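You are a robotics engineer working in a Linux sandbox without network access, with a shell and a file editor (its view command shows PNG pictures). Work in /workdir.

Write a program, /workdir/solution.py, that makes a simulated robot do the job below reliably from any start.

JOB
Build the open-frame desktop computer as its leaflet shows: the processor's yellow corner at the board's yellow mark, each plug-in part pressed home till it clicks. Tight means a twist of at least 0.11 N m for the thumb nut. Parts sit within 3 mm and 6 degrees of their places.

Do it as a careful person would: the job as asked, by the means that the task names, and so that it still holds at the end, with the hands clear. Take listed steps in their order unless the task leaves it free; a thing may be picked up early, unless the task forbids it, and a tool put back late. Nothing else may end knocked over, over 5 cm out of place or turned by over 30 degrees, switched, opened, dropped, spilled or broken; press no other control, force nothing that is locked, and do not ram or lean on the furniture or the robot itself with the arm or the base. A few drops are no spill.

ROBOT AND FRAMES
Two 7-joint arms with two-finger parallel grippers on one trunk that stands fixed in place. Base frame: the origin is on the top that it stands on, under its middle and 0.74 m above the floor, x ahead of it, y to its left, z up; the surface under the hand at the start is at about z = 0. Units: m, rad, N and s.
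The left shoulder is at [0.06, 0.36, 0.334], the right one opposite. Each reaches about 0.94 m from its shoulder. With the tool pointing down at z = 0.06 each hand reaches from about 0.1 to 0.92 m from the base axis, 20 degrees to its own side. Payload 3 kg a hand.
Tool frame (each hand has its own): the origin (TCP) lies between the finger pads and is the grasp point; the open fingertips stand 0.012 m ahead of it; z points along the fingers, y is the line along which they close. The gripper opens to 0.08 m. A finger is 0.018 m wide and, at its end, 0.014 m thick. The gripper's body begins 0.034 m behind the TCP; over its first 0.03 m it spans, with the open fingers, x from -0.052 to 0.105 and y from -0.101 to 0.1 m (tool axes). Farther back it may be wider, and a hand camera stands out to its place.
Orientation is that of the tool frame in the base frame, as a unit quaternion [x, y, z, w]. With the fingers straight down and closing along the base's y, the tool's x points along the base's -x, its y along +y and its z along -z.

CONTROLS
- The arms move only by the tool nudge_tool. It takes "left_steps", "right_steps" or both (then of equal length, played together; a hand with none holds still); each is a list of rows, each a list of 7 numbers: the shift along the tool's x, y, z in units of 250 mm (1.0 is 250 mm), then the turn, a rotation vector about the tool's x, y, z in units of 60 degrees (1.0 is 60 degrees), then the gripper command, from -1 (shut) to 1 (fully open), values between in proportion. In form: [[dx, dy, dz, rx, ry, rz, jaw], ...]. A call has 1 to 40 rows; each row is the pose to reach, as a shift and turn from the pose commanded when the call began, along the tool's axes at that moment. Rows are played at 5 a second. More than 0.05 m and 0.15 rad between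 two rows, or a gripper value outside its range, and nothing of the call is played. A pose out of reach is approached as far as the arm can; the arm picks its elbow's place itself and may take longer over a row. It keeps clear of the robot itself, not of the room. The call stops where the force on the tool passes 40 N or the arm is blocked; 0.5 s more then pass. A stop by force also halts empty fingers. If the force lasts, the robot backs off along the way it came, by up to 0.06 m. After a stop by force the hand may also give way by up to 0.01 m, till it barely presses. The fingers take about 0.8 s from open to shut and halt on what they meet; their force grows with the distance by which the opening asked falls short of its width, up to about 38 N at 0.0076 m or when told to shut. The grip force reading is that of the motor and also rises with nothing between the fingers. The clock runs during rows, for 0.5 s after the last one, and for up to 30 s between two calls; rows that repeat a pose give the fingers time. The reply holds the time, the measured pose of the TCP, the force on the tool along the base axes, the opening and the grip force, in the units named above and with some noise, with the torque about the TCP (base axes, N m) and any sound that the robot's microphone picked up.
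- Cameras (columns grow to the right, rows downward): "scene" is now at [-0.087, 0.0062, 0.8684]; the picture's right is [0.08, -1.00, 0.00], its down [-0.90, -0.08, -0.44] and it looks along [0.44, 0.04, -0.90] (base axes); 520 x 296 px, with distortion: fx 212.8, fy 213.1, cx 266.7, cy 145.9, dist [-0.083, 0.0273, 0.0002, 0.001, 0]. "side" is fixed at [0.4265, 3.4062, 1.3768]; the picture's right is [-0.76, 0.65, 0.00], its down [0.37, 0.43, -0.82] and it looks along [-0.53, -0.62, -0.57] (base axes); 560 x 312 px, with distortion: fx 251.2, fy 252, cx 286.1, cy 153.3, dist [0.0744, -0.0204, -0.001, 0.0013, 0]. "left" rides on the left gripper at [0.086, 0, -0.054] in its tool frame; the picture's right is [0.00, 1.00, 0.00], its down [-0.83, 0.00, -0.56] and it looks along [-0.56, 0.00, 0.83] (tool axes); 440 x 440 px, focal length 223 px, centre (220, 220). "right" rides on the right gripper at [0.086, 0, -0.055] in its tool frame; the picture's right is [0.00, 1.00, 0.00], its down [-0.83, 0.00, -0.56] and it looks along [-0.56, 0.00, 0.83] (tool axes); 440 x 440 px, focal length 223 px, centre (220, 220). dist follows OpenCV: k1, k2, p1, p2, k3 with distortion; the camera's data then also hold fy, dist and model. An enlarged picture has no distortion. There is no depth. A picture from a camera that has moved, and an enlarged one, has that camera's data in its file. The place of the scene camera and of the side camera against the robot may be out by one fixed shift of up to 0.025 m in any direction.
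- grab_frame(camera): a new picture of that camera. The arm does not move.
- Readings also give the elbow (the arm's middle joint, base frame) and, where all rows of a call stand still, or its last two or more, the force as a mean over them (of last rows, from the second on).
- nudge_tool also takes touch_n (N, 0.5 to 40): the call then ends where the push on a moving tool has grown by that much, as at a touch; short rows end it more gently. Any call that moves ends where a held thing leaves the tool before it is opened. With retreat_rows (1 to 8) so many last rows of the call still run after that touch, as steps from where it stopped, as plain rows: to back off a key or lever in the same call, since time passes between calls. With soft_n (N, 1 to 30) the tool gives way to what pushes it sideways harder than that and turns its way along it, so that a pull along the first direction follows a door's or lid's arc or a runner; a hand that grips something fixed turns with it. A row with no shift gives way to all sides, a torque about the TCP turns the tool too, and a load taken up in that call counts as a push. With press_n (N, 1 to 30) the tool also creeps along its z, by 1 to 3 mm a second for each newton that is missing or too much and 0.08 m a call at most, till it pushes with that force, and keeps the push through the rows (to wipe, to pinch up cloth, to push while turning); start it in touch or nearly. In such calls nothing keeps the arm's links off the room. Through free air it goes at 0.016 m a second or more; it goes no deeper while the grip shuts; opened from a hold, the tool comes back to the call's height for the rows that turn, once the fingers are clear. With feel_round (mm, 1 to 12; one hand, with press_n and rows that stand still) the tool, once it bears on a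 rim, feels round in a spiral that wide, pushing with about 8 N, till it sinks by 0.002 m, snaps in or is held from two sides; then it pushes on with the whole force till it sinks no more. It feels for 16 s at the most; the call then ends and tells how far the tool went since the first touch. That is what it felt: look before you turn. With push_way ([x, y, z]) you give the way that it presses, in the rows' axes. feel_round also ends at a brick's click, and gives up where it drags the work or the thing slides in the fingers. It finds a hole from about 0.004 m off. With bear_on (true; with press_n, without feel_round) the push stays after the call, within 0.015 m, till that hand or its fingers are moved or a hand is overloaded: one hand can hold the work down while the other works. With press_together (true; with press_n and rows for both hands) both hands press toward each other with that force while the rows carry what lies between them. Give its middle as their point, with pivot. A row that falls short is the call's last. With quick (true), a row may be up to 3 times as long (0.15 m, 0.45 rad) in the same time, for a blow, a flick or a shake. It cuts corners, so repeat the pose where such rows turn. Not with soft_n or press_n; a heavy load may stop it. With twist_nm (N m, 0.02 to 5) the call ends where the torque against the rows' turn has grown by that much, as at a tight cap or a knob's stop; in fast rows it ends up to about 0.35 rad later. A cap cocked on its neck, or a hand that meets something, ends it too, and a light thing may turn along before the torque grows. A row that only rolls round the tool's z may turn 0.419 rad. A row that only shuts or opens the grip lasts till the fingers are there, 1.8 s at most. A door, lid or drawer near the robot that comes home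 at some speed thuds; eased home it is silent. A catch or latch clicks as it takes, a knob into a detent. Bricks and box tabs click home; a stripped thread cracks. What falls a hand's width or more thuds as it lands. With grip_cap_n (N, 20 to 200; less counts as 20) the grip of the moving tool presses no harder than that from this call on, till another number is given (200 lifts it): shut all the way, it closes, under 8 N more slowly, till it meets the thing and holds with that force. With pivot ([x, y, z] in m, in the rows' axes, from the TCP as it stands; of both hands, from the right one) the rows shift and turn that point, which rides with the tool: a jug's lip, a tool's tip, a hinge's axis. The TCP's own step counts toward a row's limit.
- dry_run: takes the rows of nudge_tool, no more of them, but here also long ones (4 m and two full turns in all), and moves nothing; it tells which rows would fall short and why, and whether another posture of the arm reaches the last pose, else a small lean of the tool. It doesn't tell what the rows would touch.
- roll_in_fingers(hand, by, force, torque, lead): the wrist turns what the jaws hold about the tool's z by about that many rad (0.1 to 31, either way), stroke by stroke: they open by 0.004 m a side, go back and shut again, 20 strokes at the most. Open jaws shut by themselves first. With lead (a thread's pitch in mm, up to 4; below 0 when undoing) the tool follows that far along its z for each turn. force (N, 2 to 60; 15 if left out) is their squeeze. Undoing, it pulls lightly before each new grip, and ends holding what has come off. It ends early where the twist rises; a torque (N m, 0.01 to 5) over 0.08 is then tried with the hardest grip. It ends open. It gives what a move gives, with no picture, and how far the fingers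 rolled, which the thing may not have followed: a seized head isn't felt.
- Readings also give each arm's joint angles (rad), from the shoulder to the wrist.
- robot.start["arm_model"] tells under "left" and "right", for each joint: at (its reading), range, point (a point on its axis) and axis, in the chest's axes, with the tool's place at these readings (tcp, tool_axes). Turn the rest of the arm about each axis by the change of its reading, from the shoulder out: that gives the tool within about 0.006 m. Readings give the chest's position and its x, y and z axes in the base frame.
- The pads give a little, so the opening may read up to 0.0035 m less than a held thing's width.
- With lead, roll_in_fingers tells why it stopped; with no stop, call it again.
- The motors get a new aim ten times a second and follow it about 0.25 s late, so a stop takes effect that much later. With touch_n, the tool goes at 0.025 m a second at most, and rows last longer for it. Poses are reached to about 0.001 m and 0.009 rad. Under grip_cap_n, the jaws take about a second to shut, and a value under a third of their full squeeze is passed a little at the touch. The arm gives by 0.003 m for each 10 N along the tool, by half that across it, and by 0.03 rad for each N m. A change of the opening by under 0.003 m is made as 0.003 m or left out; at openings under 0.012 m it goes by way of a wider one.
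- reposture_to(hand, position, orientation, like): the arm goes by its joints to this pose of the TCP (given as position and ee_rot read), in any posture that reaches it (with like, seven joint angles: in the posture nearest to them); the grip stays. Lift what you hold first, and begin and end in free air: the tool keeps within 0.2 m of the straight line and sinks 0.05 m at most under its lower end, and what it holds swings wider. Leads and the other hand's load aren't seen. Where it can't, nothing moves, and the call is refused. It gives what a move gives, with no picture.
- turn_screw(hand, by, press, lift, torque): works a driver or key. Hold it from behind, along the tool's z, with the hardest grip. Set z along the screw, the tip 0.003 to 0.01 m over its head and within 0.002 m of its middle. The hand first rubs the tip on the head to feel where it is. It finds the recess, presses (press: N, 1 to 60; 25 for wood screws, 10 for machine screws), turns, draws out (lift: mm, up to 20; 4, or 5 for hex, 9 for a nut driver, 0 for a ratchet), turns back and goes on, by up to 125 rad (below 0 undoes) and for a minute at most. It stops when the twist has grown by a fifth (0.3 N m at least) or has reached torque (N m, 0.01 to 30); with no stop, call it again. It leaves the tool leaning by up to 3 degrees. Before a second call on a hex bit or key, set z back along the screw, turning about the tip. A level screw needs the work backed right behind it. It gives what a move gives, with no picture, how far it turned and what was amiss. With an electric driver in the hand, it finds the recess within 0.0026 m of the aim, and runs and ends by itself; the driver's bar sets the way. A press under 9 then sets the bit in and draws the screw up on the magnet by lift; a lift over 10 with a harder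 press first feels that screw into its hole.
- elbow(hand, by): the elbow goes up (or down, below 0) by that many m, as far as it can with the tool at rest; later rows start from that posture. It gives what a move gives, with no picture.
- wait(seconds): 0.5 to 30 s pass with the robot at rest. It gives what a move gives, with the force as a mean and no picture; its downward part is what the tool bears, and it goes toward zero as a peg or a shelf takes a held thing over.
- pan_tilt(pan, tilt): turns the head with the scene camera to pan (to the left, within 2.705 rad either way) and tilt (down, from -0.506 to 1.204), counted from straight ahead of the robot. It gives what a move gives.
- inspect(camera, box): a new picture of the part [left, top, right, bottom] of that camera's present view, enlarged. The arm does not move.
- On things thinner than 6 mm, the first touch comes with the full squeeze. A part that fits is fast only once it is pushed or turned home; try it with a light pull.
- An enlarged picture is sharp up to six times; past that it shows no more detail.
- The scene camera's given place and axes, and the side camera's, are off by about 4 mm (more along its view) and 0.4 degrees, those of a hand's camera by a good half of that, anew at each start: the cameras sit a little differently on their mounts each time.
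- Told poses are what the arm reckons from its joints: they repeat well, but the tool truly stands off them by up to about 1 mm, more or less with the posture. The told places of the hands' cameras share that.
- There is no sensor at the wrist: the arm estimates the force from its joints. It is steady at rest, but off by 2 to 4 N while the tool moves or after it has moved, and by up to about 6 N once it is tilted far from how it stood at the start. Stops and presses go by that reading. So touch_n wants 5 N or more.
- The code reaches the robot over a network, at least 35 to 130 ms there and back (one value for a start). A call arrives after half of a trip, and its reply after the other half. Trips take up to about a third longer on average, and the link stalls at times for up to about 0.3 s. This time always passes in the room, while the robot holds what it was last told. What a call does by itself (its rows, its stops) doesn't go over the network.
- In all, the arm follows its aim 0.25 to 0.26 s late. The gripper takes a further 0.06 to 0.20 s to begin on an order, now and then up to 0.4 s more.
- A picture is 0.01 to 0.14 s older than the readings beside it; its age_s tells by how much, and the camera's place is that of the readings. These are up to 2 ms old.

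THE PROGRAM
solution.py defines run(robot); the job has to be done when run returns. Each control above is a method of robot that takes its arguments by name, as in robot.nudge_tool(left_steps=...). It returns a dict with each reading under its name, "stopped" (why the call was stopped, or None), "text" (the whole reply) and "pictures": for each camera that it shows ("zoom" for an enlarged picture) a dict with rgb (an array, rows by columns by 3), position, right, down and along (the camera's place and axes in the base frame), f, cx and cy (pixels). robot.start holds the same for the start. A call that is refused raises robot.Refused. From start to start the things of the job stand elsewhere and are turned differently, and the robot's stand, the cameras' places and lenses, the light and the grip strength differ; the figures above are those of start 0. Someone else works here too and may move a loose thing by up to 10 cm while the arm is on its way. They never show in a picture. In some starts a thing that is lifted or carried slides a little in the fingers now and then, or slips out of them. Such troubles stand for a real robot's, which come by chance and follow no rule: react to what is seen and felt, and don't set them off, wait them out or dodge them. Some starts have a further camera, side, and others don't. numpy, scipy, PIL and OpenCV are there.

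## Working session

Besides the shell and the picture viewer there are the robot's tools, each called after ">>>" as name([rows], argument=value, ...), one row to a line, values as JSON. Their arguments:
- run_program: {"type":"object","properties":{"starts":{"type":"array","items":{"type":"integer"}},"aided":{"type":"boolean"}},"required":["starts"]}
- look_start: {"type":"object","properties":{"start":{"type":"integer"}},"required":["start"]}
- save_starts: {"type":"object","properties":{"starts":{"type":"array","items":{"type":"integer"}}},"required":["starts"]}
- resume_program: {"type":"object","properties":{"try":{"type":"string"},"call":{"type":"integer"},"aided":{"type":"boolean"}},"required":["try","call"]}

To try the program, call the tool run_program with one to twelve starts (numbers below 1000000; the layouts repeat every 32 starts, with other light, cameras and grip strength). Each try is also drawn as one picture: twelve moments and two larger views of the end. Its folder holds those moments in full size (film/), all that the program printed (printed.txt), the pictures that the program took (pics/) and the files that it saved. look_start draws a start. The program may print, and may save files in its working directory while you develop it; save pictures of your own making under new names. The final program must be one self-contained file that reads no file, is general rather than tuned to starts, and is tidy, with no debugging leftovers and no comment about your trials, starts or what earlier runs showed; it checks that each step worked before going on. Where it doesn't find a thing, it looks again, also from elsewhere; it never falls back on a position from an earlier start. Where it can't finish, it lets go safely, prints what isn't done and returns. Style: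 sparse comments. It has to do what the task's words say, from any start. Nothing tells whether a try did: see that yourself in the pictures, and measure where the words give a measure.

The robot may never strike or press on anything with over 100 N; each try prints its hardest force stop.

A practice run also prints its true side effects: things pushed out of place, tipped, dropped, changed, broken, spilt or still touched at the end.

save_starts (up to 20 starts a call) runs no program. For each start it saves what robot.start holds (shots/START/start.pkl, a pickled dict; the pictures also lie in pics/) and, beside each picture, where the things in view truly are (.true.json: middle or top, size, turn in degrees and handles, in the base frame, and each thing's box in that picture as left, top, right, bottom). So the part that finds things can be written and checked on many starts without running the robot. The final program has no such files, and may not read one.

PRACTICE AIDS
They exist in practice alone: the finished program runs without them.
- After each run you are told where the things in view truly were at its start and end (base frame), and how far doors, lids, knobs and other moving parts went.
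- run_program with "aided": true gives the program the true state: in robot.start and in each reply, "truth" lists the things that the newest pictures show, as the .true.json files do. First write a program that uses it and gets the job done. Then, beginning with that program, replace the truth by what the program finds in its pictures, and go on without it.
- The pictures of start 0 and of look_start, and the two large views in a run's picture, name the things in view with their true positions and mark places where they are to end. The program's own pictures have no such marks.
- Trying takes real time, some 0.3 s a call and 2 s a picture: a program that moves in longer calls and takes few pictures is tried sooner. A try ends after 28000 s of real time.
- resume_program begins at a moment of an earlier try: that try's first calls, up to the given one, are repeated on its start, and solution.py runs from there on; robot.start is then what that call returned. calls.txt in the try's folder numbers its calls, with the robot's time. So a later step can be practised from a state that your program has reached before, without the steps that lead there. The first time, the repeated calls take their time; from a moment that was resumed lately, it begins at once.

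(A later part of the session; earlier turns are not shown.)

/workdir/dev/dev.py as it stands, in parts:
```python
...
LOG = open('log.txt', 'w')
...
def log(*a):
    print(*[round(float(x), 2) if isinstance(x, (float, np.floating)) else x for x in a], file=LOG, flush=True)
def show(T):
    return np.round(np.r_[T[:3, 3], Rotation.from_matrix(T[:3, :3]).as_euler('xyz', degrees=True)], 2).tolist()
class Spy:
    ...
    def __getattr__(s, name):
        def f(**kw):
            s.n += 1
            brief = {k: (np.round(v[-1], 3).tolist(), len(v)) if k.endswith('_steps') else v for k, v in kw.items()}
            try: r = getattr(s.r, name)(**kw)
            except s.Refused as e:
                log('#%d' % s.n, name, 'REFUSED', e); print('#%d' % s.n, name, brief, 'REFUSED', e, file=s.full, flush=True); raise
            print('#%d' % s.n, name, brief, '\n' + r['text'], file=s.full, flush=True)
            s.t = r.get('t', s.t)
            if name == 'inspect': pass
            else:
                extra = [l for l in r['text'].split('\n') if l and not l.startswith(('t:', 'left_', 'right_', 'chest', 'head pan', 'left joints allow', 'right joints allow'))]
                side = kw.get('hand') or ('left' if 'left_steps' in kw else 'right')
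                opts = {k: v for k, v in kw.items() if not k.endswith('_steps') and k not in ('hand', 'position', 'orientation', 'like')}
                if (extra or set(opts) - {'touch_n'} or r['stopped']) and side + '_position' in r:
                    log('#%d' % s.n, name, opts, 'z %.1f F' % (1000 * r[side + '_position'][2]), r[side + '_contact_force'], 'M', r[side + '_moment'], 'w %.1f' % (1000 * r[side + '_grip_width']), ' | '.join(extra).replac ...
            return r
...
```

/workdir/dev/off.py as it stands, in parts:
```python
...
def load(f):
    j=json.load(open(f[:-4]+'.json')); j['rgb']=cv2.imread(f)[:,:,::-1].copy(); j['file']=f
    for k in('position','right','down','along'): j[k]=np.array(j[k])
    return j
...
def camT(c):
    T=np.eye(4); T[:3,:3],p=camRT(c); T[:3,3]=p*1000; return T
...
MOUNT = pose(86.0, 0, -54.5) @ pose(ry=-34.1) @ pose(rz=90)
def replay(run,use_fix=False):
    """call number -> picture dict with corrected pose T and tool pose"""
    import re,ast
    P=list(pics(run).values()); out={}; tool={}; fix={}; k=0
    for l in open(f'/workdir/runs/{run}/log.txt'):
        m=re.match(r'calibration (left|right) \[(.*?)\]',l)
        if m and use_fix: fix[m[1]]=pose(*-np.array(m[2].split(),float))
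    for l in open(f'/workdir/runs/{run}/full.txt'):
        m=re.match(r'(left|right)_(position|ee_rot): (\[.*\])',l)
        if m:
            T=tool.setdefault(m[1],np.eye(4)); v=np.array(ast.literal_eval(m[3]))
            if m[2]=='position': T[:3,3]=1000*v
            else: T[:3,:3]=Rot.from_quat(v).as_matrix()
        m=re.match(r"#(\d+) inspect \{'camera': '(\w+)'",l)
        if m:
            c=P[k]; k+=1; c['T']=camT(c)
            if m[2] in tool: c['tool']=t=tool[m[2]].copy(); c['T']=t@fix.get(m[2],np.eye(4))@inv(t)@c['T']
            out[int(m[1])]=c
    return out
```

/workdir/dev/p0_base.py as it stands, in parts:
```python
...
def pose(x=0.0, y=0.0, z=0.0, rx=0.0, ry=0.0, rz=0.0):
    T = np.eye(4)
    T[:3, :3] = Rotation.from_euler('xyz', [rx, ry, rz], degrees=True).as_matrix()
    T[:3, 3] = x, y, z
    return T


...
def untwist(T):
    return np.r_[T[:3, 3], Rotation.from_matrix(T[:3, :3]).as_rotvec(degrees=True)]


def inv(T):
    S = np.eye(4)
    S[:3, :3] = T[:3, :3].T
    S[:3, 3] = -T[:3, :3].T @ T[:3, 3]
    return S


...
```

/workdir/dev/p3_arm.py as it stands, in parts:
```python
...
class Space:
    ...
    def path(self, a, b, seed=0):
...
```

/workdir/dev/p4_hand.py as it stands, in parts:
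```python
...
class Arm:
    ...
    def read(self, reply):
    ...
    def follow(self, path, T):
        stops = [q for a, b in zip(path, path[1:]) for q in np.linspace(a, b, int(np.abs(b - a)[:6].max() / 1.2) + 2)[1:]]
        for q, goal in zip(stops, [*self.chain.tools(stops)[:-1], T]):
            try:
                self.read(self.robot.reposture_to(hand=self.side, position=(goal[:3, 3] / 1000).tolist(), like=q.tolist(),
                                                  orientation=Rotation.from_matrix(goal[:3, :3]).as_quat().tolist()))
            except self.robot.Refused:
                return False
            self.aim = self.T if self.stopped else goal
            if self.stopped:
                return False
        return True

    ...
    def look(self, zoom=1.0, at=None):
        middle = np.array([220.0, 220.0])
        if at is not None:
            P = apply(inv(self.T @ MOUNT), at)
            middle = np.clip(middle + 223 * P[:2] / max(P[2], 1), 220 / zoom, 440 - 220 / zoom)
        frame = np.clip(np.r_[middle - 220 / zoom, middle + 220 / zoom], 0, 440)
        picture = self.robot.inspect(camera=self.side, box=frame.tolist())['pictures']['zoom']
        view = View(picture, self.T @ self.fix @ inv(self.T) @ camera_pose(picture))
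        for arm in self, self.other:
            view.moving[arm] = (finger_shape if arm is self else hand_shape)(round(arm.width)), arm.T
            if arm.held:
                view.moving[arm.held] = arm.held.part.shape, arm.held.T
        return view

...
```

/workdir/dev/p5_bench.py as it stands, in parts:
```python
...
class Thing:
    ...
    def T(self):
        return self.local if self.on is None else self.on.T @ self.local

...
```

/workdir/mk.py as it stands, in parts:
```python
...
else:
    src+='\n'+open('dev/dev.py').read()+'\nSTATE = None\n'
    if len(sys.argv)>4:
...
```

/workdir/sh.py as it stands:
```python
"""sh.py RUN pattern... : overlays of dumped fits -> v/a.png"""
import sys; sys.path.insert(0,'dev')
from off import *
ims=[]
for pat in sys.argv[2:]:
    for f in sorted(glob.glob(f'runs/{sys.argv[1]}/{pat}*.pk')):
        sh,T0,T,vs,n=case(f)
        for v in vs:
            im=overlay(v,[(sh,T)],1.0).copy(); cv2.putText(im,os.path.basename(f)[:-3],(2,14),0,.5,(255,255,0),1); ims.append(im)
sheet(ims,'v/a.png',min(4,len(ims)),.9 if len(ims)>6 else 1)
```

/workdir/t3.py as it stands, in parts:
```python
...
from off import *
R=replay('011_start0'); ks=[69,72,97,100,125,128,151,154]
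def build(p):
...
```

```bash
cd /workdir; grep -v '^overview\|pan_tilt\|^calib' runs/016_start0/log.txt | cut -c1-200
```

```text
survey frame 0.62 [362.71, 76.5, 0.09, -0.04, -0.0, -91.57] [362.38, 77.3, -0.01, -0.06, -0.01, -91.95]
survey main board 0.58 [346.42, 327.43, 22.97, 0.0, -0.01, -92.27] [352.69, 328.83, 23.0, 0.0, -0.0, -94.7]
survey card holder 0.45 [359.97, -183.36, 0.07, -0.05, 0.01, -90.81] [362.53, -180.2, -0.0, -0.01, -0.01, -90.48]
found graphics card 0.79 [122.58, -162.17, 17.0, 90.0, 0.0, 88.56]
found fan 0.9 [534.99, -67.6, -0.0, 0.0, 0.0, -0.62]
found drive 1.1 [515.05, -189.57, 0.0, 0.0, 0.0, 106.1]
found processor block 1.17 [531.64, 167.28, 0.0, 0.0, 0.0, 90.04]
found processor 1.12 [530.52, 295.56, -0.0, 0.0, 0.0, 91.78]
found heat sink 0.96 [541.55, 81.0, 0.0, 0.0, 0.0, 89.07]
found power button 0.7 [292.65, -297.82, 16.0, 90.0, 0.0, -116.74]
found thumb nut 1.14 [344.33, 470.53, 0.03, 0.0, 0.0, 0.01]
found thumb nut 1.11 [587.32, 466.67, 0.03, 0.0, 0.0, -0.0]
found thumb nut 1.1 [395.9, 427.45, 0.03, 0.0, 0.0, -0.0]
found thumb nut 0.75 [331.42, 215.88, 0.03, 0.0, 0.0, 0.0]
found spacer 1.16 [186.16, 208.73, 0.03, 0.0, 0.0, 0.0]
found spacer 1.15 [515.43, 213.98, 0.03, 0.0, 0.0, 0.0]
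found spacer 1.15 [187.27, 145.05, 0.03, 0.0, 0.0, 0.0]
found spacer 1.13 [545.74, 463.3, 0.03, 0.0, 0.0, -0.0]
== checkpoint survey call 39 t 39.6 real 30
#45 nudge_tool {'touch_n': 6} z 24.2 F [0.2, -1.7, 0.5] M [0.13, 0.08, 0.11] w 50.0 stops so far: 1, the hardest at 40 N | stopped in row 3 (left hand): the force on the tool passed its limit at 40 N 
mat 24.2
#46 nudge_tool {} z 74.8 F [1.1, -0.2, -0.1] M [-0.13, 0.16, 0.03] w 50.0 stops so far: 1, the hardest at 40 N
#47 reposture_to {} z 95.5 F [1.7, 0.3, 0.5] M [-0.19, 0.06, 0.14] w 50.0 stops so far: 1, the hardest at 40 N
#48 reposture_to {} z 301.2 F [0.9, 2.2, 0.8] M [-0.53, -0.1, 0.22] w 50.0 stops so far: 1, the hardest at 40 N
#49 reposture_to {} z 479.6 F [0.1, -0.8, -0.2] M [0.1, 0.04, -0.01] w 50.0 stops so far: 1, the hardest at 40 N
#50 reposture_to {} z 365.3 F [-0.8, 0.2, 2.0] M [0.06, -0.2, 0.05] w 50.0 stops so far: 1, the hardest at 40 N
#51 reposture_to {} z 75.0 F [0.7, -0.1, -0.9] M [0.02, 0.03, 0.07] w 50.0 stops so far: 1, the hardest at 40 N
#52 nudge_tool {'touch_n': 6} z 24.0 F [1.0, -0.5, 0.7] M [-0.16, -0.02, 0.01] w 50.0 stops so far: 1, the hardest at 40 N | stopped in row 3 (right hand): TOUCH (on line)
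mat 24.0
#53 nudge_tool {} z 75.3 F [0.1, 0.3, -0.4] M [-0.09, -0.03, 0.02] w 50.0 stops so far: 1, the hardest at 40 N
plan spacer 1.99 right grip [0.0, 0.0, 18.0, 180.0, 0.0, 180.0] depth 8 open 28.0 [186.16, 208.73, 18.03, -180.0, 0.0, -165.0]
#54 nudge_tool {} z 75.0 F [0.0, 0.3, -0.3] M [-0.08, -0.04, 0.02] w 50.0 stops so far: 1, the hardest at 40 N
#55 reposture_to {} z 84.1 F [0.9, -0.6, -0.7] M [-0.11, 0.04, 0.1] w 50.0 stops so far: 1, the hardest at 40 N
locate spacer 0.45 [186.13, 210.27, -0.11, 0.05, -0.16, 15.0] moved [-0.05  1.53 -0.14  0.09 -0.14 -0.  ]
#57 reposture_to REFUSED it found no way there; nothing moved
#58 nudge_tool {} z 84.0 F [1.9, 1.6, 0.4] M [-0.25, 0.14, 0.09] w 50.0 right hand out of reach, approached as far as the arm can: row 3 (row 3: the arm would meet the robot's body; short by 0.004 m a
locate spacer 0.58 [186.26, 210.43, 0.25, -0.03, -0.04, 15.0] moved [ 0.14  0.17  0.36 -0.11  0.09  0.  ]
#60 nudge_tool {} z 84.0 F [1.9, 1.6, 0.5] M [-0.26, 0.14, 0.09] w 28.1 stops so far: 1, the hardest at 40 N
#61 nudge_tool {'touch_n': 7} z 79.7 F [-0.3, 1.2, 0.6] M [-0.23, -0.04, 0.02] w 28.1 right hand out of reach, approached as far as the arm can: row 1 (row 1: the arm would meet the robot's body; shor
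at grip [ -3.19  -0.09 -61.45  -0.24  -0.1   -0.06]
#62 nudge_tool {} z 79.6 F [-0.2, 1.2, 0.5] M [-0.24, -0.03, 0.03] w 0.0 stops so far: 1, the hardest at 40 N
width 0.0 for 12.0 [ -3.19  -0.09 -61.35  -0.24  -0.1   -0.06]
#63 nudge_tool {'touch_n': 25} z 109.7 F [0.7, 0.1, 0.1] M [-0.1, 0.13, 0.04] w 0.0 stops so far: 1, the hardest at 40 N
regard spacer 0.09 [ 0.1   0.03  0.06 -0.04  0.45  0.  ] 0.09 [ 0.25  0.03 -0.23 -0.02  0.68 -0.01]
#65 reposture_to {} z 146.9 F [0.3, 0.9, -0.5] M [-0.23, 0.01, 0.05] w 0.0 stops so far: 1, the hardest at 40 N
#66 reposture_to {} z 156.3 F [0.3, 1.0, -0.5] M [-0.31, 0.02, -0.03] w 0.0 stops so far: 1, the hardest at 40 N
#68 reposture_to {} z 156.2 F [-0.4, -0.2, -0.4] M [-0.14, -0.04, 0.03] w 0.0 stops so far: 1, the hardest at 40 N
#69 reposture_to {} z 135.0 F [-1.2, 0.9, -0.8] M [-0.17, -0.16, 0.08] w 0.0 stops so far: 1, the hardest at 40 N
base 0.62 [-1.08  2.22  1.85 -0.01  0.02 -0.19] rise 0.0
regard spacer 0.03 [ 0.03  0.07  0.02 -0.09  0.08  0.01] 0.04 [-0.15  0.19 -0.32 -0.19  0.41  0.02]
#72 nudge_tool {} z 121.5 F [0.4, -0.5, 0.3] M [-0.04, -0.1, 0.06] w 0.0 stops so far: 1, the hardest at 40 N
offset [ 0.38 -0.45 29.08  0.02  0.01 -0.13]
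#73 nudge_tool {'touch_n': 7} z 88.2 F [-0.5, 1.2, 0.6] M [-0.21, -0.13, 0.07] w 0.0 stops so far: 1, the hardest at 40 N
offset [ 0.3  -0.15 -4.22  0.02  0.01 -0.13]
#74 nudge_tool {} z 88.2 F [-0.6, 1.1, 0.5] M [-0.21, -0.14, 0.07] w 11.8 stops so far: 1, the hardest at 40 N
#75 nudge_tool {} z 133.5 F [0.1, -0.2, -0.2] M [-0.14, -0.08, 0.09] w 11.8 stops so far: 1, the hardest at 40 N
plan spacer 2.08 left grip [0.0, 0.0, 15.0, 180.0, 0.0, 180.0] depth 11 open 28.0 [515.43, 213.98, 15.03, 180.0, 0.0, 135.0]
#76 nudge_tool {} z 480.0 F [0.2, -0.8, 0.0] M [0.1, -0.01, 0.17] w 50.0 stops so far: 1, the hardest at 40 N
#77 reposture_to {} z 354.8 F [0.6, 0.4, 0.1] M [-0.12, 0.05, 0.15] w 11.8 stops so far: 1, the hardest at 40 N
#78 reposture_to {} z 477.8 F [-0.2, -0.4, -0.6] M [-0.05, -0.07, 0.0] w 11.8 stops so far: 1, the hardest at 40 N
#79 reposture_to {} z 480.2 F [-0.2, 0.4, -0.1] M [-0.11, -0.05, 0.12] w 11.8 stops so far: 1, the hardest at 40 N
#80 reposture_to {} z 356.8 F [-0.1, -0.6, -0.6] M [-0.02, -0.04, 0.09] w 50.0 stops so far: 1, the hardest at 40 N
#81 reposture_to {} z 94.4 F [0.5, -0.3, 0.4] M [0.06, 0.09, 0.05] w 50.0 stops so far: 1, the hardest at 40 N
locate spacer 0.5 [515.04, 214.66, -2.09, 0.01, 0.05, -45.0] moved [-0.38  0.68 -2.12  0.04  0.03 -0.  ]
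#83 reposture_to {} z 94.1 F [1.6, -1.1, -0.6] M [-0.12, 0.06, 0.13] w 50.0 stops so far: 1, the hardest at 40 N
#84 reposture_to {} z 41.9 F [0.2, 0.2, -1.2] M [-0.16, 0.07, 0.09] w 50.0 stops so far: 1, the hardest at 40 N
locate spacer 0.59 [515.21, 215.62, 0.53, -0.05, -0.03, -45.0] moved [ 0.17  0.97  2.62 -0.09 -0.01 -0.  ]
#86 nudge_tool {} z 42.0 F [0.5, 0.0, -0.9] M [-0.04, 0.07, 0.09] w 28.1 stops so far: 1, the hardest at 40 N
#87 nudge_tool {'touch_n': 7} z 15.6 F [0.8, -0.7, 0.5] M [0.03, 0.08, 0.1] w 28.1 stops so far: 1, the hardest at 40 N
at grip [ 0.06  0.46 -0.07 -0.05  0.03  0.03]
#88 nudge_tool {} z 15.7 F [0.8, -0.8, 0.5] M [0.04, 0.07, 0.11] w 10.4 stops so far: 1, the hardest at 40 N
width 10.4 for 12.0 [ 0.06  0.46 -0.17 -0.09 -0.08  0.03]
#89 nudge_tool {'touch_n': 25} z 45.5 F [0.7, -1.0, 0.0] M [0.08, 0.04, 0.0] w 10.4 stops so far: 1, the hardest at 40 N
#90 reposture_to {} z 75.2 F [0.5, -0.3, 0.3] M [0.05, -0.02, -0.01] w 10.4 stops so far: 1, the hardest at 40 N
regard spacer 0.87 [-0.13 -0.67 -0.01  0.08 -0.2   0.  ] 0.88 [-0.15 -0.69  0.01  0.12 -0.21 -0.02]
#92 reposture_to {} z 92.7 F [0.6, 0.2, 0.1] M [-0.1, 0.15, 0.07] w 10.4 stops so far: 1, the hardest at 40 N
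#94 reposture_to {} z 92.4 F [-0.2, -0.2, -0.5] M [0.02, -0.04, 0.04] w 10.4 stops so far: 1, the hardest at 40 N
#95 reposture_to {} z 72.5 F [0.5, -0.8, 0.5] M [0.06, 0.09, 0.06] w 10.4 stops so far: 1, the hardest at 40 N
base 0.57 [-0.1   0.16 -0.12 -0.08 -0.02  0.57] rise 0.0
regard spacer 0.89 [ 0.37  0.46  0.06 -0.14 -0.08  0.  ] 0.89 [ 0.45  0.45  0.01 -0.22 -0.16  0.01]
#98 nudge_tool {} z 57.2 F [0.0, -1.7, 0.5] M [0.12, -0.01, 0.07] w 10.4 stops so far: 1, the hardest at 40 N
offset [-0.06  0.01 29.25  0.16  0.02  0.12]
#99 nudge_tool {'touch_n': 7} z 46.6 F [0.9, -1.4, -0.4] M [0.14, 0.08, 0.04] w 10.4 stops so far: 1, the hardest at 40 N | stopped in row 2 (left hand): TOUCH (on line)
offset [ 0.6   0.64 18.65  0.16  0.02  0.12]
#100 nudge_tool {} z 47.0 F [0.5, -1.1, 0.0] M [0.08, 0.05, 0.0] w 16.6 stops so far: 1, the hardest at 40 N
#101 nudge_tool {} z 92.1 F [-0.2, -0.8, 0.1] M [-0.04, -0.04, -0.06] w 16.6 stops so far: 1, the hardest at 40 N
plan spacer 1.94 right grip [0.0, 0.0, 18.0, 180.0, 0.0, 180.0] depth 8 open 28.0 [187.27, 145.05, 18.03, 180.0, 0.0, -180.0]
#102 nudge_tool {} z 480.1 F [0.4, 0.8, 0.1] M [-0.16, 0.03, 0.13] w 50.0 stops so far: 1, the hardest at 40 N
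#103 reposture_to {} z 323.7 F [1.9, -0.1, -1.4] M [-0.23, 0.2, -0.03] w 16.6 stops so far: 1, the hardest at 40 N
#104 reposture_to {} z 480.0 F [0.3, -1.9, 0.4] M [0.11, 0.0, 0.06] w 16.6 stops so far: 1, the hardest at 40 N
#105 reposture_to {} z 383.1 F [-0.1, -0.5, -0.4] M [0.02, -0.12, 0.07] w 50.0 stops so far: 1, the hardest at 40 N
#106 reposture_to {} z 74.4 F [1.0, -0.3, 0.7] M [-0.02, -0.04, 0.13] w 50.0 stops so far: 1, the hardest at 40 N
locate spacer 0.67 [186.4, 148.03, -0.04, -0.0, 0.06, 0.0] moved [-0.86  2.98 -0.07 -0.    0.06 -0.  ]
#108 reposture_to {} z 74.2 F [0.7, 1.2, 1.2] M [-0.2, -0.08, 0.06] w 50.0 stops so far: 1, the hardest at 40 N
#109 reposture_to {} z 43.9 F [0.8, -0.3, -0.6] M [0.0, -0.01, -0.07] w 50.0 stops so far: 1, the hardest at 40 N
locate spacer 0.64 [186.43, 147.71, 0.17, -0.1, 0.11, 0.0] moved [ 0.04 -0.31  0.21 -0.1   0.05  0.  ]
#111 nudge_tool {} z 44.1 F [0.7, -0.1, -0.5] M [-0.03, -0.01, -0.07] w 28.1 stops so far: 1, the hardest at 40 N
#112 nudge_tool {'touch_n': 7} z 18.3 F [0.8, 0.6, 0.6] M [-0.26, 0.06, 0.13] w 28.1 stops so far: 1, the hardest at 40 N
at grip [ 0.07 -0.04 -0.13  0.01 -0.11  0.  ]
#113 nudge_tool {} z 18.1 F [0.9, 0.6, 0.7] M [-0.25, 0.07, 0.13] w 10.7 stops so far: 1, the hardest at 40 N
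width 10.7 for 12.0 [ 0.07 -0.04  0.07  0.01 -0.11  0.  ]
#114 nudge_tool {'touch_n': 25} z 48.5 F [0.0, 0.7, 0.1] M [-0.18, -0.09, 0.08] w 10.7 stops so far: 1, the hardest at 40 N
regard spacer 0.86 [-0.07 -0.12  0.16  0.05 -0.13  0.01] 0.86 [-0.12 -0.12  0.2   0.06 -0.11  0.03]
#116 reposture_to {} z 104.1 F [0.3, 1.1, 0.1] M [-0.22, -0.02, -0.03] w 10.7 stops so far: 1, the hardest at 40 N
#117 reposture_to {} z 95.7 F [0.0, 0.8, -1.2] M [-0.26, -0.11, 0.08] w 10.7 stops so far: 1, the hardest at 40 N
#119 reposture_to {} z 95.9 F [0.2, 0.8, -1.0] M [-0.07, 0.01, 0.02] w 10.7 stops so far: 1, the hardest at 40 N
#120 reposture_to {} z 76.2 F [-0.6, 0.9, 1.3] M [-0.14, -0.16, 0.11] w 10.7 stops so far: 1, the hardest at 40 N
base 0.63 [-0.27  2.51 -0.51 -0.03  0.02 -0.54] rise 0.0
regard spacer 0.89 [ 0.09  0.16 -0.46  0.15  0.25  0.  ] 0.89 [ 0.19  0.18 -0.53  0.25  0.23 -0.  ]
#123 nudge_tool {} z 59.5 F [-0.8, -0.2, 0.9] M [-0.04, -0.07, 0.13] w 10.7 stops so far: 1, the hardest at 40 N
offset [-0.42  0.6  29.25  0.29 -0.18  0.01]
#124 nudge_tool {'touch_n': 7} z 29.9 F [0.9, 1.2, 2.2] M [-0.42, -0.01, 0.09] w 10.4 stops so far: 1, the hardest at 40 N | stopped in row 2 (right hand): TOUCH (on line)
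offset [-0.31  0.19 -0.35  0.05 -0.07  0.  ]
#125 nudge_tool {} z 29.8 F [1.5, 0.8, 0.8] M [-0.25, 0.02, 0.04] w 16.6 stops so far: 1, the hardest at 40 N
#126 nudge_tool {} z 75.2 F [1.0, 0.1, 0.2] M [-0.1, 0.02, 0.08] w 16.6 stops so far: 1, the hardest at 40 N
plan spacer 1.94 left grip [0.0, 0.0, 18.0, 180.0, 0.0, 180.0] depth 8 open 28.0 [545.74, 463.3, 18.03, -180.0, 0.0, 180.0]
#127 nudge_tool {} z 480.1 F [0.5, -2.2, -0.1] M [0.03, 0.01, 0.14] w 49.6 stops so far: 1, the hardest at 40 N
#128 reposture_to {} z 281.6 F [-0.6, -0.4, 1.3] M [-0.09, -0.08, 0.0] w 16.6 stops so far: 1, the hardest at 40 N
#129 reposture_to {} z 448.5 F [0.3, 0.4, -2.0] M [-0.14, -0.03, 0.11] w 16.6 stops so far: 1, the hardest at 40 N
#130 reposture_to {} z 480.3 F [0.4, 0.2, -0.4] M [-0.06, -0.02, 0.06] w 16.6 stops so far: 1, the hardest at 40 N
#131 reposture_to {} z 354.6 F [0.6, 0.0, 1.1] M [-0.16, -0.08, 0.09] w 49.6 stops so far: 1, the hardest at 40 N
#132 reposture_to {} z 63.5 F [0.2, -0.8, 0.9] M [-0.02, -0.08, 0.13] w 49.6 stops so far: 1, the hardest at 40 N
locate spacer 0.71 [544.58, 464.83, 0.67, 0.03, -0.24, -0.0] moved [-1.19  1.52  0.64  0.03 -0.24  0.  ]
#134 reposture_to {} z 64.0 F [0.5, -0.4, 0.3] M [-0.15, 0.2, 0.0] w 49.6 stops so far: 1, the hardest at 40 N
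#135 reposture_to {} z 44.6 F [1.1, -1.0, 0.4] M [-0.03, 0.12, 0.13] w 49.6 stops so far: 1, the hardest at 40 N
locate spacer 0.59 [544.62, 465.35, 1.1, 0.08, -0.31, -0.01] moved [ 0.04  0.52  0.43  0.05 -0.07 -0.  ]
#137 nudge_tool {} z 44.6 F [1.0, -1.1, 0.4] M [-0.02, 0.12, 0.12] w 27.4 stops so far: 1, the hardest at 40 N
#138 nudge_tool {'touch_n': 7} z 18.9 F [1.3, -1.1, 0.1] M [-0.08, 0.03, 0.01] w 27.4 stops so far: 1, the hardest at 40 N
at grip [-0.47  0.27  0.2  -0.04  0.19 -0.23]
#139 nudge_tool {} z 18.9 F [1.4, -0.9, 0.0] M [-0.1, 0.04, 0.02] w 10.7 stops so far: 1, the hardest at 40 N
width 10.7 for 12.0 [-0.47  0.27  0.2  -0.04  0.19 -0.23]
#140 nudge_tool {'touch_n': 25} z 48.9 F [1.2, -0.7, 0.2] M [0.13, -0.03, -0.08] w 10.7 stops so far: 1, the hardest at 40 N
regard spacer 0.84 [-0.45 -0.09  0.76  0.03 -0.02  0.01] 0.85 [-0.77 -0.08  0.97  0.03  0.18  0.06]
#142 reposture_to {} z 95.4 F [0.5, -0.4, -0.2] M [0.03, -0.06, -0.01] w 10.7 stops so far: 1, the hardest at 40 N
#144 reposture_to {} z 96.0 F [0.4, -1.0, 0.3] M [0.02, 0.04, -0.01] w 10.7 stops so far: 1, the hardest at 40 N
#145 reposture_to {} z 75.9 F [0.4, -0.7, -0.6] M [0.03, 0.01, 0.04] w 10.7 stops so far: 1, the hardest at 40 N
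base 0.67 [ 0.27 -0.34 -1.21 -0.07 -0.    0.46] rise 0.0
regard spacer 0.87 [ 0.14 -0.02  0.12 -0.04  0.07 -0.01] 0.86 [ 0.14 -0.02  0.12 -0.04  0.07 -0.03]
#148 nudge_tool {} z 58.6 F [1.1, -0.4, 0.1] M [-0.09, 0.18, 0.1] w 10.7 stops so far: 1, the hardest at 40 N
offset [ 0.17 -0.13 28.72  0.27  0.23 -0.11]
#149 nudge_tool {'touch_n': 7} z 30.9 F [0.1, -2.6, 0.3] M [0.16, 0.0, 0.16] w 10.7 stops so far: 1, the hardest at 40 N | stopped in row 2 (left hand): TOUCH (on line)
offset [ 0.3   0.26  1.02  0.27  0.23 -0.11]
#150 nudge_tool {} z 30.7 F [0.3, -2.6, -0.6] M [0.17, 0.02, 0.17] w 17.0 stops so far: 1, the hardest at 40 N
#151 nudge_tool {} z 75.8 F [1.0, -0.6, -0.6] M [-0.01, -0.04, -0.01] w 17.0 stops so far: 1, the hardest at 40 N
== checkpoint spacers call 151 t 192.1 real 97
plan main board 1.57 left grip [-72.65, 2.4, 20.0, 180.0, 0.0, -90.0] depth 22 open 40.7 [351.69, 399.94, 42.95, -179.99, 0.0, 177.73]
#152 nudge_tool {} z 75.6 F [1.0, -0.5, -0.7] M [-0.04, -0.03, 0.0] w 50.0 stops so far: 1, the hardest at 40 N
#153 reposture_to {} z 103.5 F [0.5, -0.1, 1.1] M [-0.15, -0.04, 0.24] w 50.0 stops so far: 1, the hardest at 40 N
#154 reposture_to {} z 102.8 F [1.7, -0.3, -0.6] M [-0.06, 0.19, -0.03] w 50.0 stops so far: 1, the hardest at 40 N
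locate main board 0.63 [346.37, 329.12, 23.67, -0.31, -0.38, -91.88] moved [ 0.03  1.78  0.7  -0.36  0.32  0.39]
#156 reposture_to {} z 103.4 F [0.5, -0.3, -0.3] M [-0.11, 0.11, 0.19] w 50.0 stops so far: 1, the hardest at 40 N
#157 reposture_to {} z 83.1 F [0.1, -0.2, 0.7] M [-0.03, 0.01, 0.15] w 50.0 stops so far: 1, the hardest at 40 N
locate main board 0.56 [346.27, 329.46, 23.35, -0.13, -0.6, -91.93] moved [-0.13  0.39 -0.32 -0.22 -0.17 -0.05]
#159 nudge_tool {} z 83.0 F [0.0, -0.6, 0.6] M [0.01, -0.07, 0.07] w 41.1 stops so far: 1, the hardest at 40 N
#160 nudge_tool {'touch_n': 7} z 42.7 F [0.7, -0.7, 0.1] M [0.11, 0.06, 0.04] w 41.1 stops so far: 1, the hardest at 40 N
at grip [ 0.07 -0.09 -0.11 -0.13  0.09  0.02]
#161 nudge_tool {} z 42.7 F [0.6, -1.3, 0.3] M [0.13, 0.05, 0.03] w 24.8 stops so far: 1, the hardest at 40 N
width 24.8 for 24.7 [ 0.16 -0.2  -0.11 -0.13  0.09  0.02]
#162 nudge_tool {'touch_n': 25} z 73.0 F [0.8, -1.0, -3.5] M [0.25, 0.09, 0.15] w 24.8 stops so far: 1, the hardest at 40 N
#163 reposture_to {} z 212.6 F [0.1, -1.1, -3.3] M [-0.11, -0.02, 0.1] w 24.8 stops so far: 1, the hardest at 40 N
regard main board 0.59 [-0.07 -0.36  0.1  -0.03 -0.3  -0.09] 0.59 [-0.12 -0.38  0.16 -0.04 -0.39 -0.09]
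#165 reposture_to {} z 95.7 F [0.9, -0.2, -2.5] M [0.07, 0.03, 0.12] w 24.8 stops so far: 1, the hardest at 40 N
#166 reposture_to {} z 98.6 F [0.1, -1.0, -3.9] M [0.16, -0.06, 0.12] w 24.8 stops so far: 1, the hardest at 40 N
#167 reposture_to {} z 98.3 F [1.2, -1.1, -3.5] M [0.25, 0.21, 0.07] w 24.8 stops so far: 1, the hardest at 40 N
#169 reposture_to {} z 98.7 F [0.6, -0.6, -4.4] M [0.24, -0.15, 0.04] w 24.8 stops so far: 1, the hardest at 40 N
#170 reposture_to {} z 79.0 F [0.8, -0.8, -3.2] M [0.35, 0.05, 0.08] w 24.8 stops so far: 1, the hardest at 40 N
base 0.85 [ 0.22  0.97  0.29 -0.06  0.03  0.  ] rise 0.0
regard main board 0.61 [ 0.19  0.41 -0.14 -0.06 -0.2  -0.05] 0.61 [ 0.22  0.45 -0.2  -0.08 -0.22 -0.06]
#173 nudge_tool {} z 63.3 F [0.2, -0.6, -3.2] M [0.14, 0.04, 0.08] w 24.8 stops so far: 1, the hardest at 40 N
offset [-0.02  0.15 15.24  0.16 -0.13  0.04]
#174 nudge_tool {'touch_n': 7} z 48.7 F [-0.3, -2.0, -2.4] M [0.31, -0.03, -0.04] w 24.8 stops so far: 1, the hardest at 40 N | stopped in row 1 (left hand): TOUCH (on line)
offset [-0.23  0.82  0.78  0.27 -0.24  0.04]
#175 nudge_tool {} z 48.8 F [0.1, -1.5, -0.4] M [0.03, -0.02, -0.01] w 31.1 stops so far: 1, the hardest at 40 N
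#176 nudge_tool {} z 93.7 F [0.0, -0.6, 0.0] M [0.02, 0.0, -0.02] w 31.1 stops so far: 1, the hardest at 40 N
== checkpoint board call 176 t 224.4 real 119
plan thumb nut 2.49 left grip [0.0, 0.0, 15.6, 180.0, 0.0, 180.0] depth 6 open 32.0 [344.33, 470.53, 15.63, -180.0, 0.0, -179.99]
#177 nudge_tool {} z 93.5 F [-0.1, -0.6, 0.2] M [0.04, 0.0, 0.0] w 50.0 stops so far: 1, the hardest at 40 N
#178 reposture_to {} z 101.2 F [0.6, -0.6, 0.6] M [0.02, 0.08, 0.08] w 50.0 stops so far: 1, the hardest at 40 N
#179 reposture_to {} z 59.3 F [0.4, -1.3, 1.2] M [0.1, -0.04, 0.14] w 50.0 stops so far: 1, the hardest at 40 N
locate thumb nut 0.73 [344.06, 472.86, -1.97, -0.02, 0.07, 0.01] moved [-0.26  2.33 -2.   -0.02  0.07 -0.  ]
#181 reposture_to {} z 60.2 F [1.3, -0.6, 0.2] M [0.08, -0.09, -0.03] w 50.0 stops so far: 1, the hardest at 40 N
#182 reposture_to {} z 37.8 F [1.2, -1.1, -0.1] M [0.19, 0.19, 0.09] w 50.0 stops so far: 1, the hardest at 40 N
locate thumb nut 0.41 [343.55, 472.97, 0.4, 0.04, 0.05, 0.01] moved [-0.52  0.1   2.37  0.06 -0.02  0.  ]
#184 nudge_tool {} z 37.8 F [1.4, -0.9, 0.0] M [0.18, 0.15, 0.1] w 31.8 stops so far: 1, the hardest at 40 N
#185 nudge_tool {'touch_n': 7} z 16.3 F [0.6, -0.3, 0.4] M [0.0, 0.04, 0.12] w 31.8 stops so far: 1, the hardest at 40 N
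at grip [ 0.26 -0.16 -0.3  -0.08  0.18  0.12]
#186 nudge_tool {} z 16.2 F [0.8, -0.3, 0.4] M [0.0, 0.06, 0.11] w 14.1 stops so far: 1, the hardest at 40 N
width 14.1 for 16.0 [ 0.26 -0.16 -0.2  -0.08  0.18  0.12]
#187 nudge_tool {'touch_n': 25} z 45.8 F [0.8, -0.1, -1.3] M [0.02, -0.1, -0.07] w 14.1 stops so far: 1, the hardest at 40 N
regard thumb nut 0.79 [-0.95  0.16  0.42 -0.02 -0.65 -0.  ] 0.84 [-1.52  0.17  0.9   0.04 -1.33 -0.04]
#189 reposture_to {} z 88.7 F [1.0, -0.5, 0.1] M [-0.1, 0.2, -0.03] w 14.1 stops so far: 1, the hardest at 40 N
#190 reposture_to {} z 91.4 F [1.2, -0.5, -0.2] M [-0.16, 0.1, 0.1] w 14.1 stops so far: 1, the hardest at 40 N
#192 reposture_to {} z 91.4 F [0.9, -1.9, 0.5] M [0.19, 0.04, 0.08] w 14.1 stops so far: 1, the hardest at 40 N
#193 reposture_to {} z 72.6 F [1.0, -1.3, -0.6] M [0.12, 0.27, -0.02] w 14.1 stops so far: 1, the hardest at 40 N
base 0.22 [ 2.47 -2.26  0.2  -0.01 -0.01 -0.46] rise 0.0
regard thumb nut 0.77 [-0.33 -0.7   0.44  0.11 -0.46  0.02] 0.79 [-0.64 -0.7   0.74  0.03 -0.97  0.01]
#196 nudge_tool {} z 57.6 F [-0.3, -1.1, 0.1] M [0.09, 0.02, 0.16] w 14.1 stops so far: 1, the hardest at 40 N
offset [ 0.12 -0.26 12.34  0.08  0.13  0.06]
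#197 nudge_tool {'touch_n': 7} z 53.7 F [-0.4, -0.8, 1.2] M [0.09, 0.05, 0.1] w 14.1 stops so far: 1, the hardest at 40 N | stopped in row 1 (left hand): TOUCH (on line)
offset [-0.1  -0.04  8.44  0.08  0.13  0.06]
== checkpoint nut call 197 t 246.2 real 134
```

```bash
cd /workdir; python3 - <<'E'
s=open('dev/dev.py').read()
s=s.replace("'left joints allow', 'right joints allow'))]","'left joints allow', 'right joints allow', 'stops so far'))]")
s=s.replace("if (extra or set(opts) - {'touch_n'} or r['stopped'])","if (extra or set(opts) - {'touch_n', 'pan', 'tilt'} or r['stopped'])")
s=s.replace("""    print(*[round(float(x), 2) if isinstance(x, (float, np.floating)) else x for x in a], file=LOG, flush=True)""","""    print(*[round(float(x), 2) if isinstance(x, (float, np.floating)) else ','.join('%.1f' % v for v in x) if isinstance(x, np.ndarray) and x.ndim == 1 else x for x in a], file=LOG, flush=True)""")
s=s.replace("return np.round(np.r_[T[:3, 3], Rotation.from_matrix(T[:3, :3]).as_euler('xyz', degrees=True)], 2).tolist()","return np.r_[T[:3, 3], Rotation.from_matrix(T[:3, :3]).as_euler('xyz', degrees=True)]")
s=s.replace("r[side + '_contact_force'], 'M', r[side + '_moment'],","np.array(r[side + '_contact_force']), 'Mz', r[side + '_moment'][2],")
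open('dev/dev.py','w').write(s)
E
ls runs/016_start0/*.pk | xargs -n1 basename | tr '\n' ' '; python3 sh.py 016_start0 194_base 183_loc 085_loc 195_held 146_base
```

```text
056_loc.pk 059_loc.pk 064_held.pk 070_base.pk 071_held.pk 082_loc.pk 085_loc.pk 091_held.pk 096_base.pk 097_held.pk 107_loc.pk 110_loc.pk 115_held.pk 121_base.pk 122_held.pk 133_loc.pk 136_loc.pk 141_held.pk 146_base.pk 147_held.pk 155_loc.pk 158_loc.pk 164_held.pk 171_base.pk 172_held.pk 180_loc.pk 183_loc.pk 188_held.pk 194_base.pk 195_held.pk ck_board.pk ck_nut.pk ck_spacers.pk ck_survey.pk 
```

View /workdir/v/a.png

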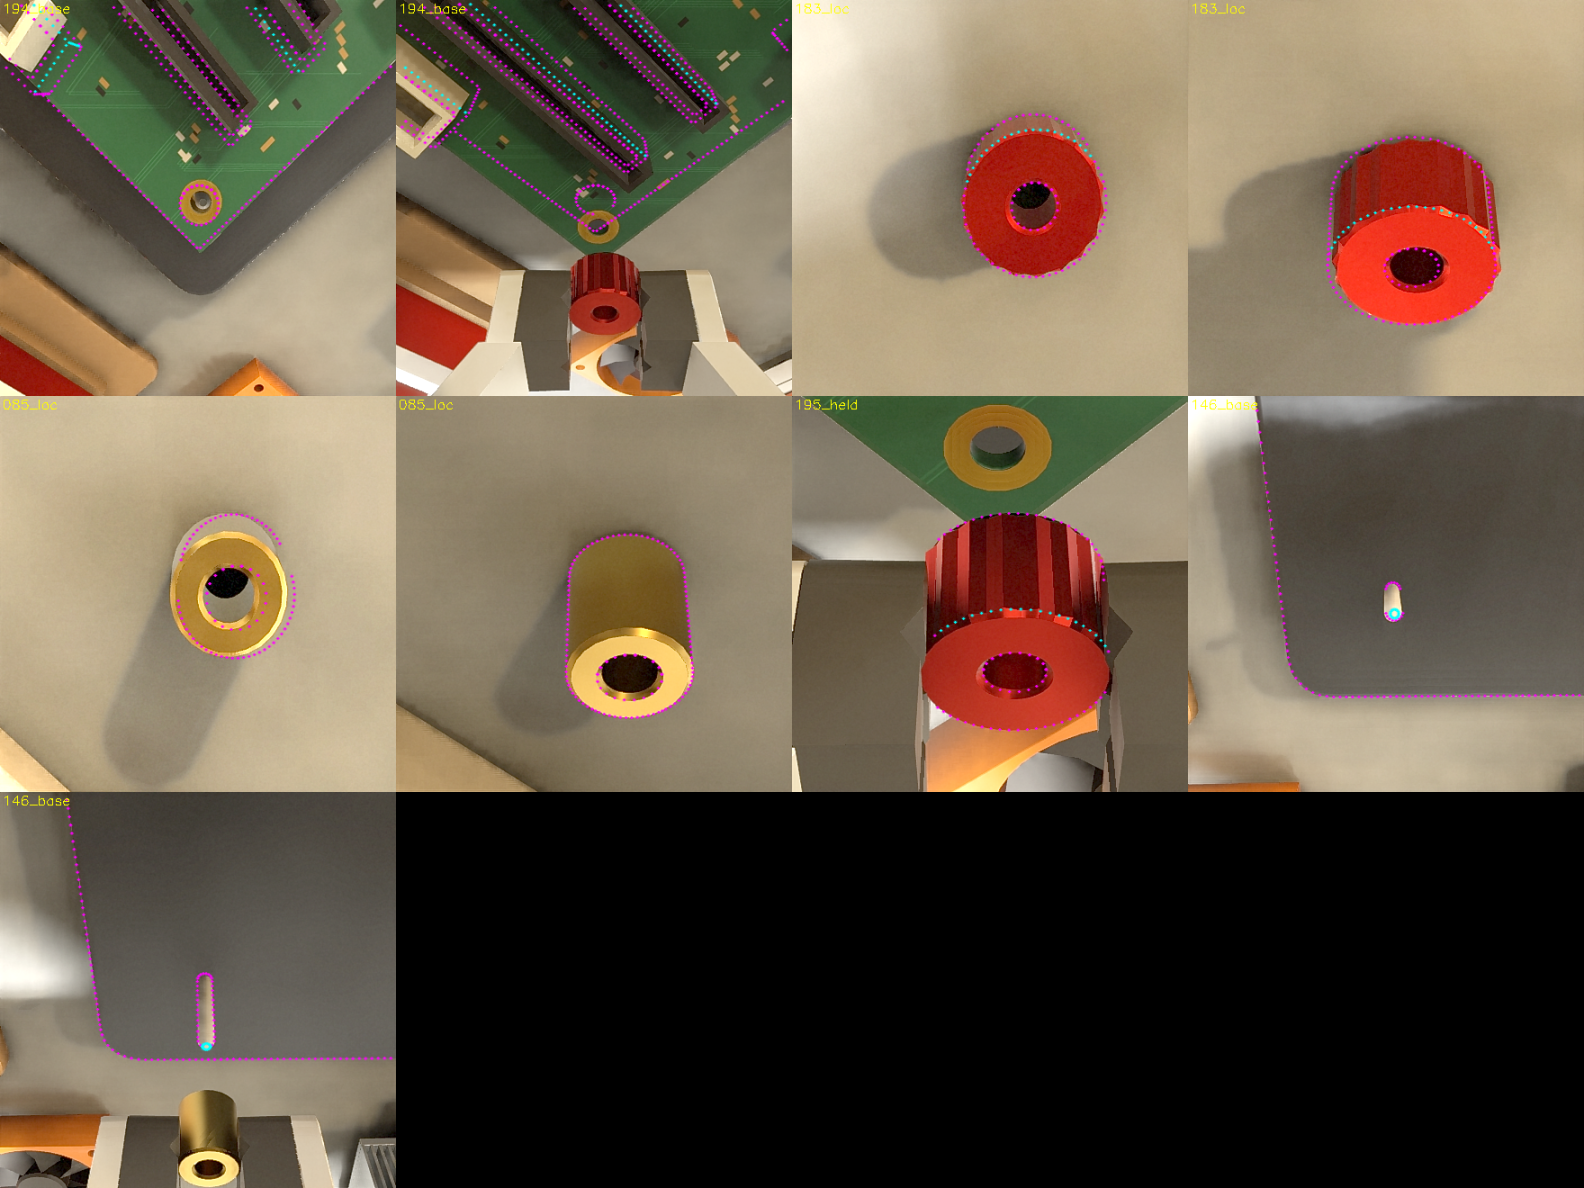

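```bash
cd /workdir; grep -A3 "^#195 inspect" runs/016_start0/full.txt | cut -c1-400; cat $(ls runs/016_start0/pics/*zoom.json | tail -1); echo; python3 - <<'E'
import sys; sys.path.insert(0,'dev')
from off import *
R=replay('016_start0'); D=np.array([untwist(inv(c['tool'])@c['T']@inv(MOUNT)) for c in R.values() if 'tool' in c]); print(D.mean(0),D.std(0),np.abs(D).max(0))
ks=[k for k,c in R.items() if 'tool' in c]
for k in (91,97,82,85): print(k,D[ks.index(k)])
print([ (k,untwist(R[k]['T']@inv(MOUNT))[:3]-untwist(R[k-1]['T']@inv(MOUNT))[:3]) for k in ks if k-1 in ks][:4])
E
grep "^#58\|^#61" runs/016_start0/log.txt | cut -c1-600; grep -A14 "^#61 " runs/016_start0/full.txt | grep "right_joint\|right_pos"
```

```text
#195 inspect {'camera': 'left', 'box': [183.7185749919635, 259.4875571933101, 257.05190832529684, 332.8208905266435]} 
5.99 times; it has an f, cx and cy of its own
#196 nudge_tool {'left_steps': ([-0.009, -0.006, 0.061, -0.002, 0.007, 0.007, -1.0], 3)} 
t: 245.1
{"position": [0.3776, 0.0634, 0.128], "right": [0.722, 0.6919, -0.0028], "down": [0.5779, -0.6009, 0.5522], "along": [0.3805, -0.4003, -0.8337], "f": 1336.5, "cx": 217.6, "cy": -236.5, "age_s": 0.024}
[-0.124  0.032 -0.121  0.087 -0.046 -0.032] [0.354 0.222 0.266 0.052 0.066 0.065] [0.802 0.533 0.823 0.194 0.218 0.167]
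91 [-0.039 -0.533 -0.56   0.191 -0.067  0.045]
97 [ 0.062 -0.06  -0.305  0.127 -0.113  0.068]
82 [ 0.212 -0.369 -0.099  0.136 -0.132 -0.066]
85 [ 0.111 -0.215 -0.347  0.111 -0.164  0.045]
[(71, array([ 0.006, -0.084,  0.109])), (97, array([-0.113,  0.08 , -0.01 ])), (122, array([-0.005, -0.001, -0.008])), (147, array([ 0.012, -0.015,  0.019]))]
#58 nudge_tool {} z 84.0 F [1.9, 1.6, 0.4] M [-0.25, 0.14, 0.09] w 50.0 right hand out of reach, approached as far as the arm can: row 3 (row 3: the arm would meet the robot's body; short by 0.004 m and 0.0 rad) | stops so far: 1, the hardest at 40 N
#61 nudge_tool {'touch_n': 7} z 79.7 F [-0.3, 1.2, 0.6] M [-0.23, -0.04, 0.02] w 28.1 right hand out of reach, approached as far as the arm can: row 1 (row 1: the arm would meet the robot's body; short by 0.013 m and 0.0 rad) | stops so far: 1, the hardest at 40 N
right_position: [0.1893, 0.2112, 0.0797]
```

```bash
cd /workdir; python3 - <<'E'
import sys; sys.path.insert(0,'dev')
from off import *
A=[]
for run in ['016_start0','015_start1','015_start2','015_start5','014_start3','011_start0']:
    R=replay(run); D=np.array([untwist(inv(c['tool'])@c['T']@inv(MOUNT)) for c in R.values() if 'tool' in c]); print(run,len(D),D.mean(0),D.std(0)); A.append(D)
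print(np.vstack(A).mean(0))
import pickle
for s in range(0,16,3):
    st=pickle.load(open(f'shots/{s}/start.pkl','rb'))
    for side in 'left','right':
        T=pose(*1000*np.array(st[side+'_position'])); T[:3,:3]=Rot.from_quat(st[side+'_ee_rot']).as_matrix()
        print(s,side,untwist(inv(T)@camT({k:np.array(v) for k,v in st['pictures'][side].items()})@inv(MOUNT)),st['pictures'][side]['f'], st[side+'_ee_rot'])
E
```

```text
016_start0 51 [-0.124  0.032 -0.121  0.087 -0.046 -0.032] [0.354 0.222 0.266 0.052 0.066 0.065]
015_start1 16 [-0.364 -0.067 -0.211 -0.051 -0.013 -0.06 ] [0.256 0.289 0.257 0.072 0.088 0.053]
015_start2 16 [-0.48   0.165 -0.37   0.039 -0.169 -0.002] [0.382 0.336 0.267 0.049 0.064 0.058]
015_start5 15 [-0.369 -0.208 -0.299 -0.018 -0.081  0.085] [0.272 0.289 0.201 0.044 0.053 0.043]
014_start3 10 [-0.593  0.215 -0.247 -0.014 -0.055 -0.01 ] [0.321 0.264 0.27  0.07  0.076 0.05 ]
011_start0 52 [-0.     0.063 -0.155  0.069 -0.028 -0.035] [0.341 0.258 0.231 0.062 0.059 0.055]
[-0.195  0.035 -0.19   0.046 -0.053 -0.02 ]
0 left [ 0.377  0.023 -0.194  0.103 -0.014 -0.087] 223.0 [0.0, 1.0, -0.001, 0.001]
0 right [-0.438  0.148  0.097  0.044 -0.05  -0.108] 223.0 [0.001, 1.0, 0.0, -0.001]
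3 left [-0.71   0.216 -0.26  -0.018 -0.021 -0.04 ] 223.0 [0.001, 1.0, 0.001, -0.001]
3 right [-0.424 -0.417  0.162 -0.028 -0.025  0.029] 223.0 [0.0, 1.0, 0.0, 0.0]
6 left [-1.022  0.29  -0.593  0.022 -0.129  0.06 ] 223.0 [0.0, 1.0, 0.0, 0.0]
6 right [-0.329 -0.145  0.155 -0.008 -0.03   0.035] 223.0 [0.0, 1.0, 0.0, 0.0]
9 left [ 0.154 -0.235 -0.692  0.036 -0.261 -0.084] 223.0 [-0.001, 1.0, 0.0, 0.0]
9 right [-1.059  0.325 -0.411  0.005 -0.273 -0.02 ] 223.0 [0.0, 1.0, 0.0, 0.0]
12 left [-0.503 -0.377 -0.662 -0.006 -0.108 -0.011] 223.0 [0.0, 1.0, 0.0, 0.0]
12 right [ 0.12   0.091 -0.226  0.021 -0.084 -0.001] 223.0 [0.0, 1.0, 0.001, 0.0]
15 left [-0.654 -0.747 -0.344  0.049 -0.162  0.134] 223.0 [0.0, 1.0, 0.0, 0.0]
15 right [-0.042 -0.431  0.275  0.074 -0.149  0.107] 223.0 [0.0, 1.0, 0.0, 0.0]
```

```bash
cd /workdir; python3 - <<'E'
import sys; sys.path.insert(0,'dev')
from off import *
import re,ast
for run in '016_start0','015_start2':
  R=replay(run); goals={}
  for l in open(f'runs/{run}/full.txt'):
    m=re.match(r"#(\d+) reposture_to (\{.*\})",l)
    if m:
        k=ast.literal_eval(m[2]); T=pose(*1000*np.array(k['position'])); T[:3,:3]=Rot.from_quat(k['orientation']).as_matrix(); goals[int(m[1])]=(k['hand'],T)
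  for side in 'left','right':
    A=np.array([np.r_[untwist(inv(goals[n-1][1])@c['tool']),untwist(inv(goals[n-1][1])@c['T']@inv(MOUNT))] for n,c in R.items() if n-1 in goals and goals[n-1][0]==side and 'tool' in c])
    print(run,side,len(A),'\n mean',A.mean(0),'\n std ',A.std(0),'\n diff',(A[:,6:]-A[:,:6]).std(0))
E
grep "^left_joint" runs/016_start0/full.txt | tr -d '[],' | awk '{print $3}' | sort -n | uniq | awk '$1>0.3&&$1<0.8' | head -30 | tr '\n' ' '
```

```text
016_start0 left 27 
 mean [-0.014  0.05   0.126  0.019  0.027  0.027  0.094 -0.004 -0.079  0.109 -0.038 -0.004] 
 std  [0.263 0.409 0.274 0.18  0.135 0.155 0.282 0.409 0.378 0.148 0.149 0.132] 
 diff [0.177 0.213 0.28  0.055 0.068 0.067]
016_start0 right 13 
 mean [ 0.049  0.099  0.042  0.074  0.016 -0.05  -0.496  0.236  0.084  0.146  0.017 -0.065] 
 std  [0.424 0.283 0.295 0.172 0.153 0.091 0.304 0.324 0.343 0.145 0.127 0.086] 
 diff [0.183 0.168 0.215 0.055 0.052 0.06 ]
015_start2 left 7 
 mean [ 0.087  0.103 -0.102 -0.102  0.023  0.057 -0.008  0.158 -0.674 -0.086 -0.187  0.041] 
 std  [0.333 0.277 0.279 0.105 0.14  0.14  0.282 0.515 0.182 0.106 0.094 0.141] 
 diff [0.212 0.338 0.224 0.027 0.067 0.029]
015_start2 right 8 
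 mean [ 0.112 -0.174  0.104 -0.088 -0.091 -0.09  -0.685  0.06  -0.08  -0.036 -0.236 -0.077] 
 std  [0.294 0.3   0.295 0.123 0.094 0.206 0.264 0.283 0.284 0.163 0.072 0.14 ] 
 diff [0.135 0.325 0.163 0.056 0.033 0.075]
0.337 0.365 0.394 0.478 0.506 0.518 0.52 0.522 0.527 0.55 0.557 0.56 0.569 0.571 0.572 0.574 0.679 0.735 0.737 0.738 0.745 0.747 
```

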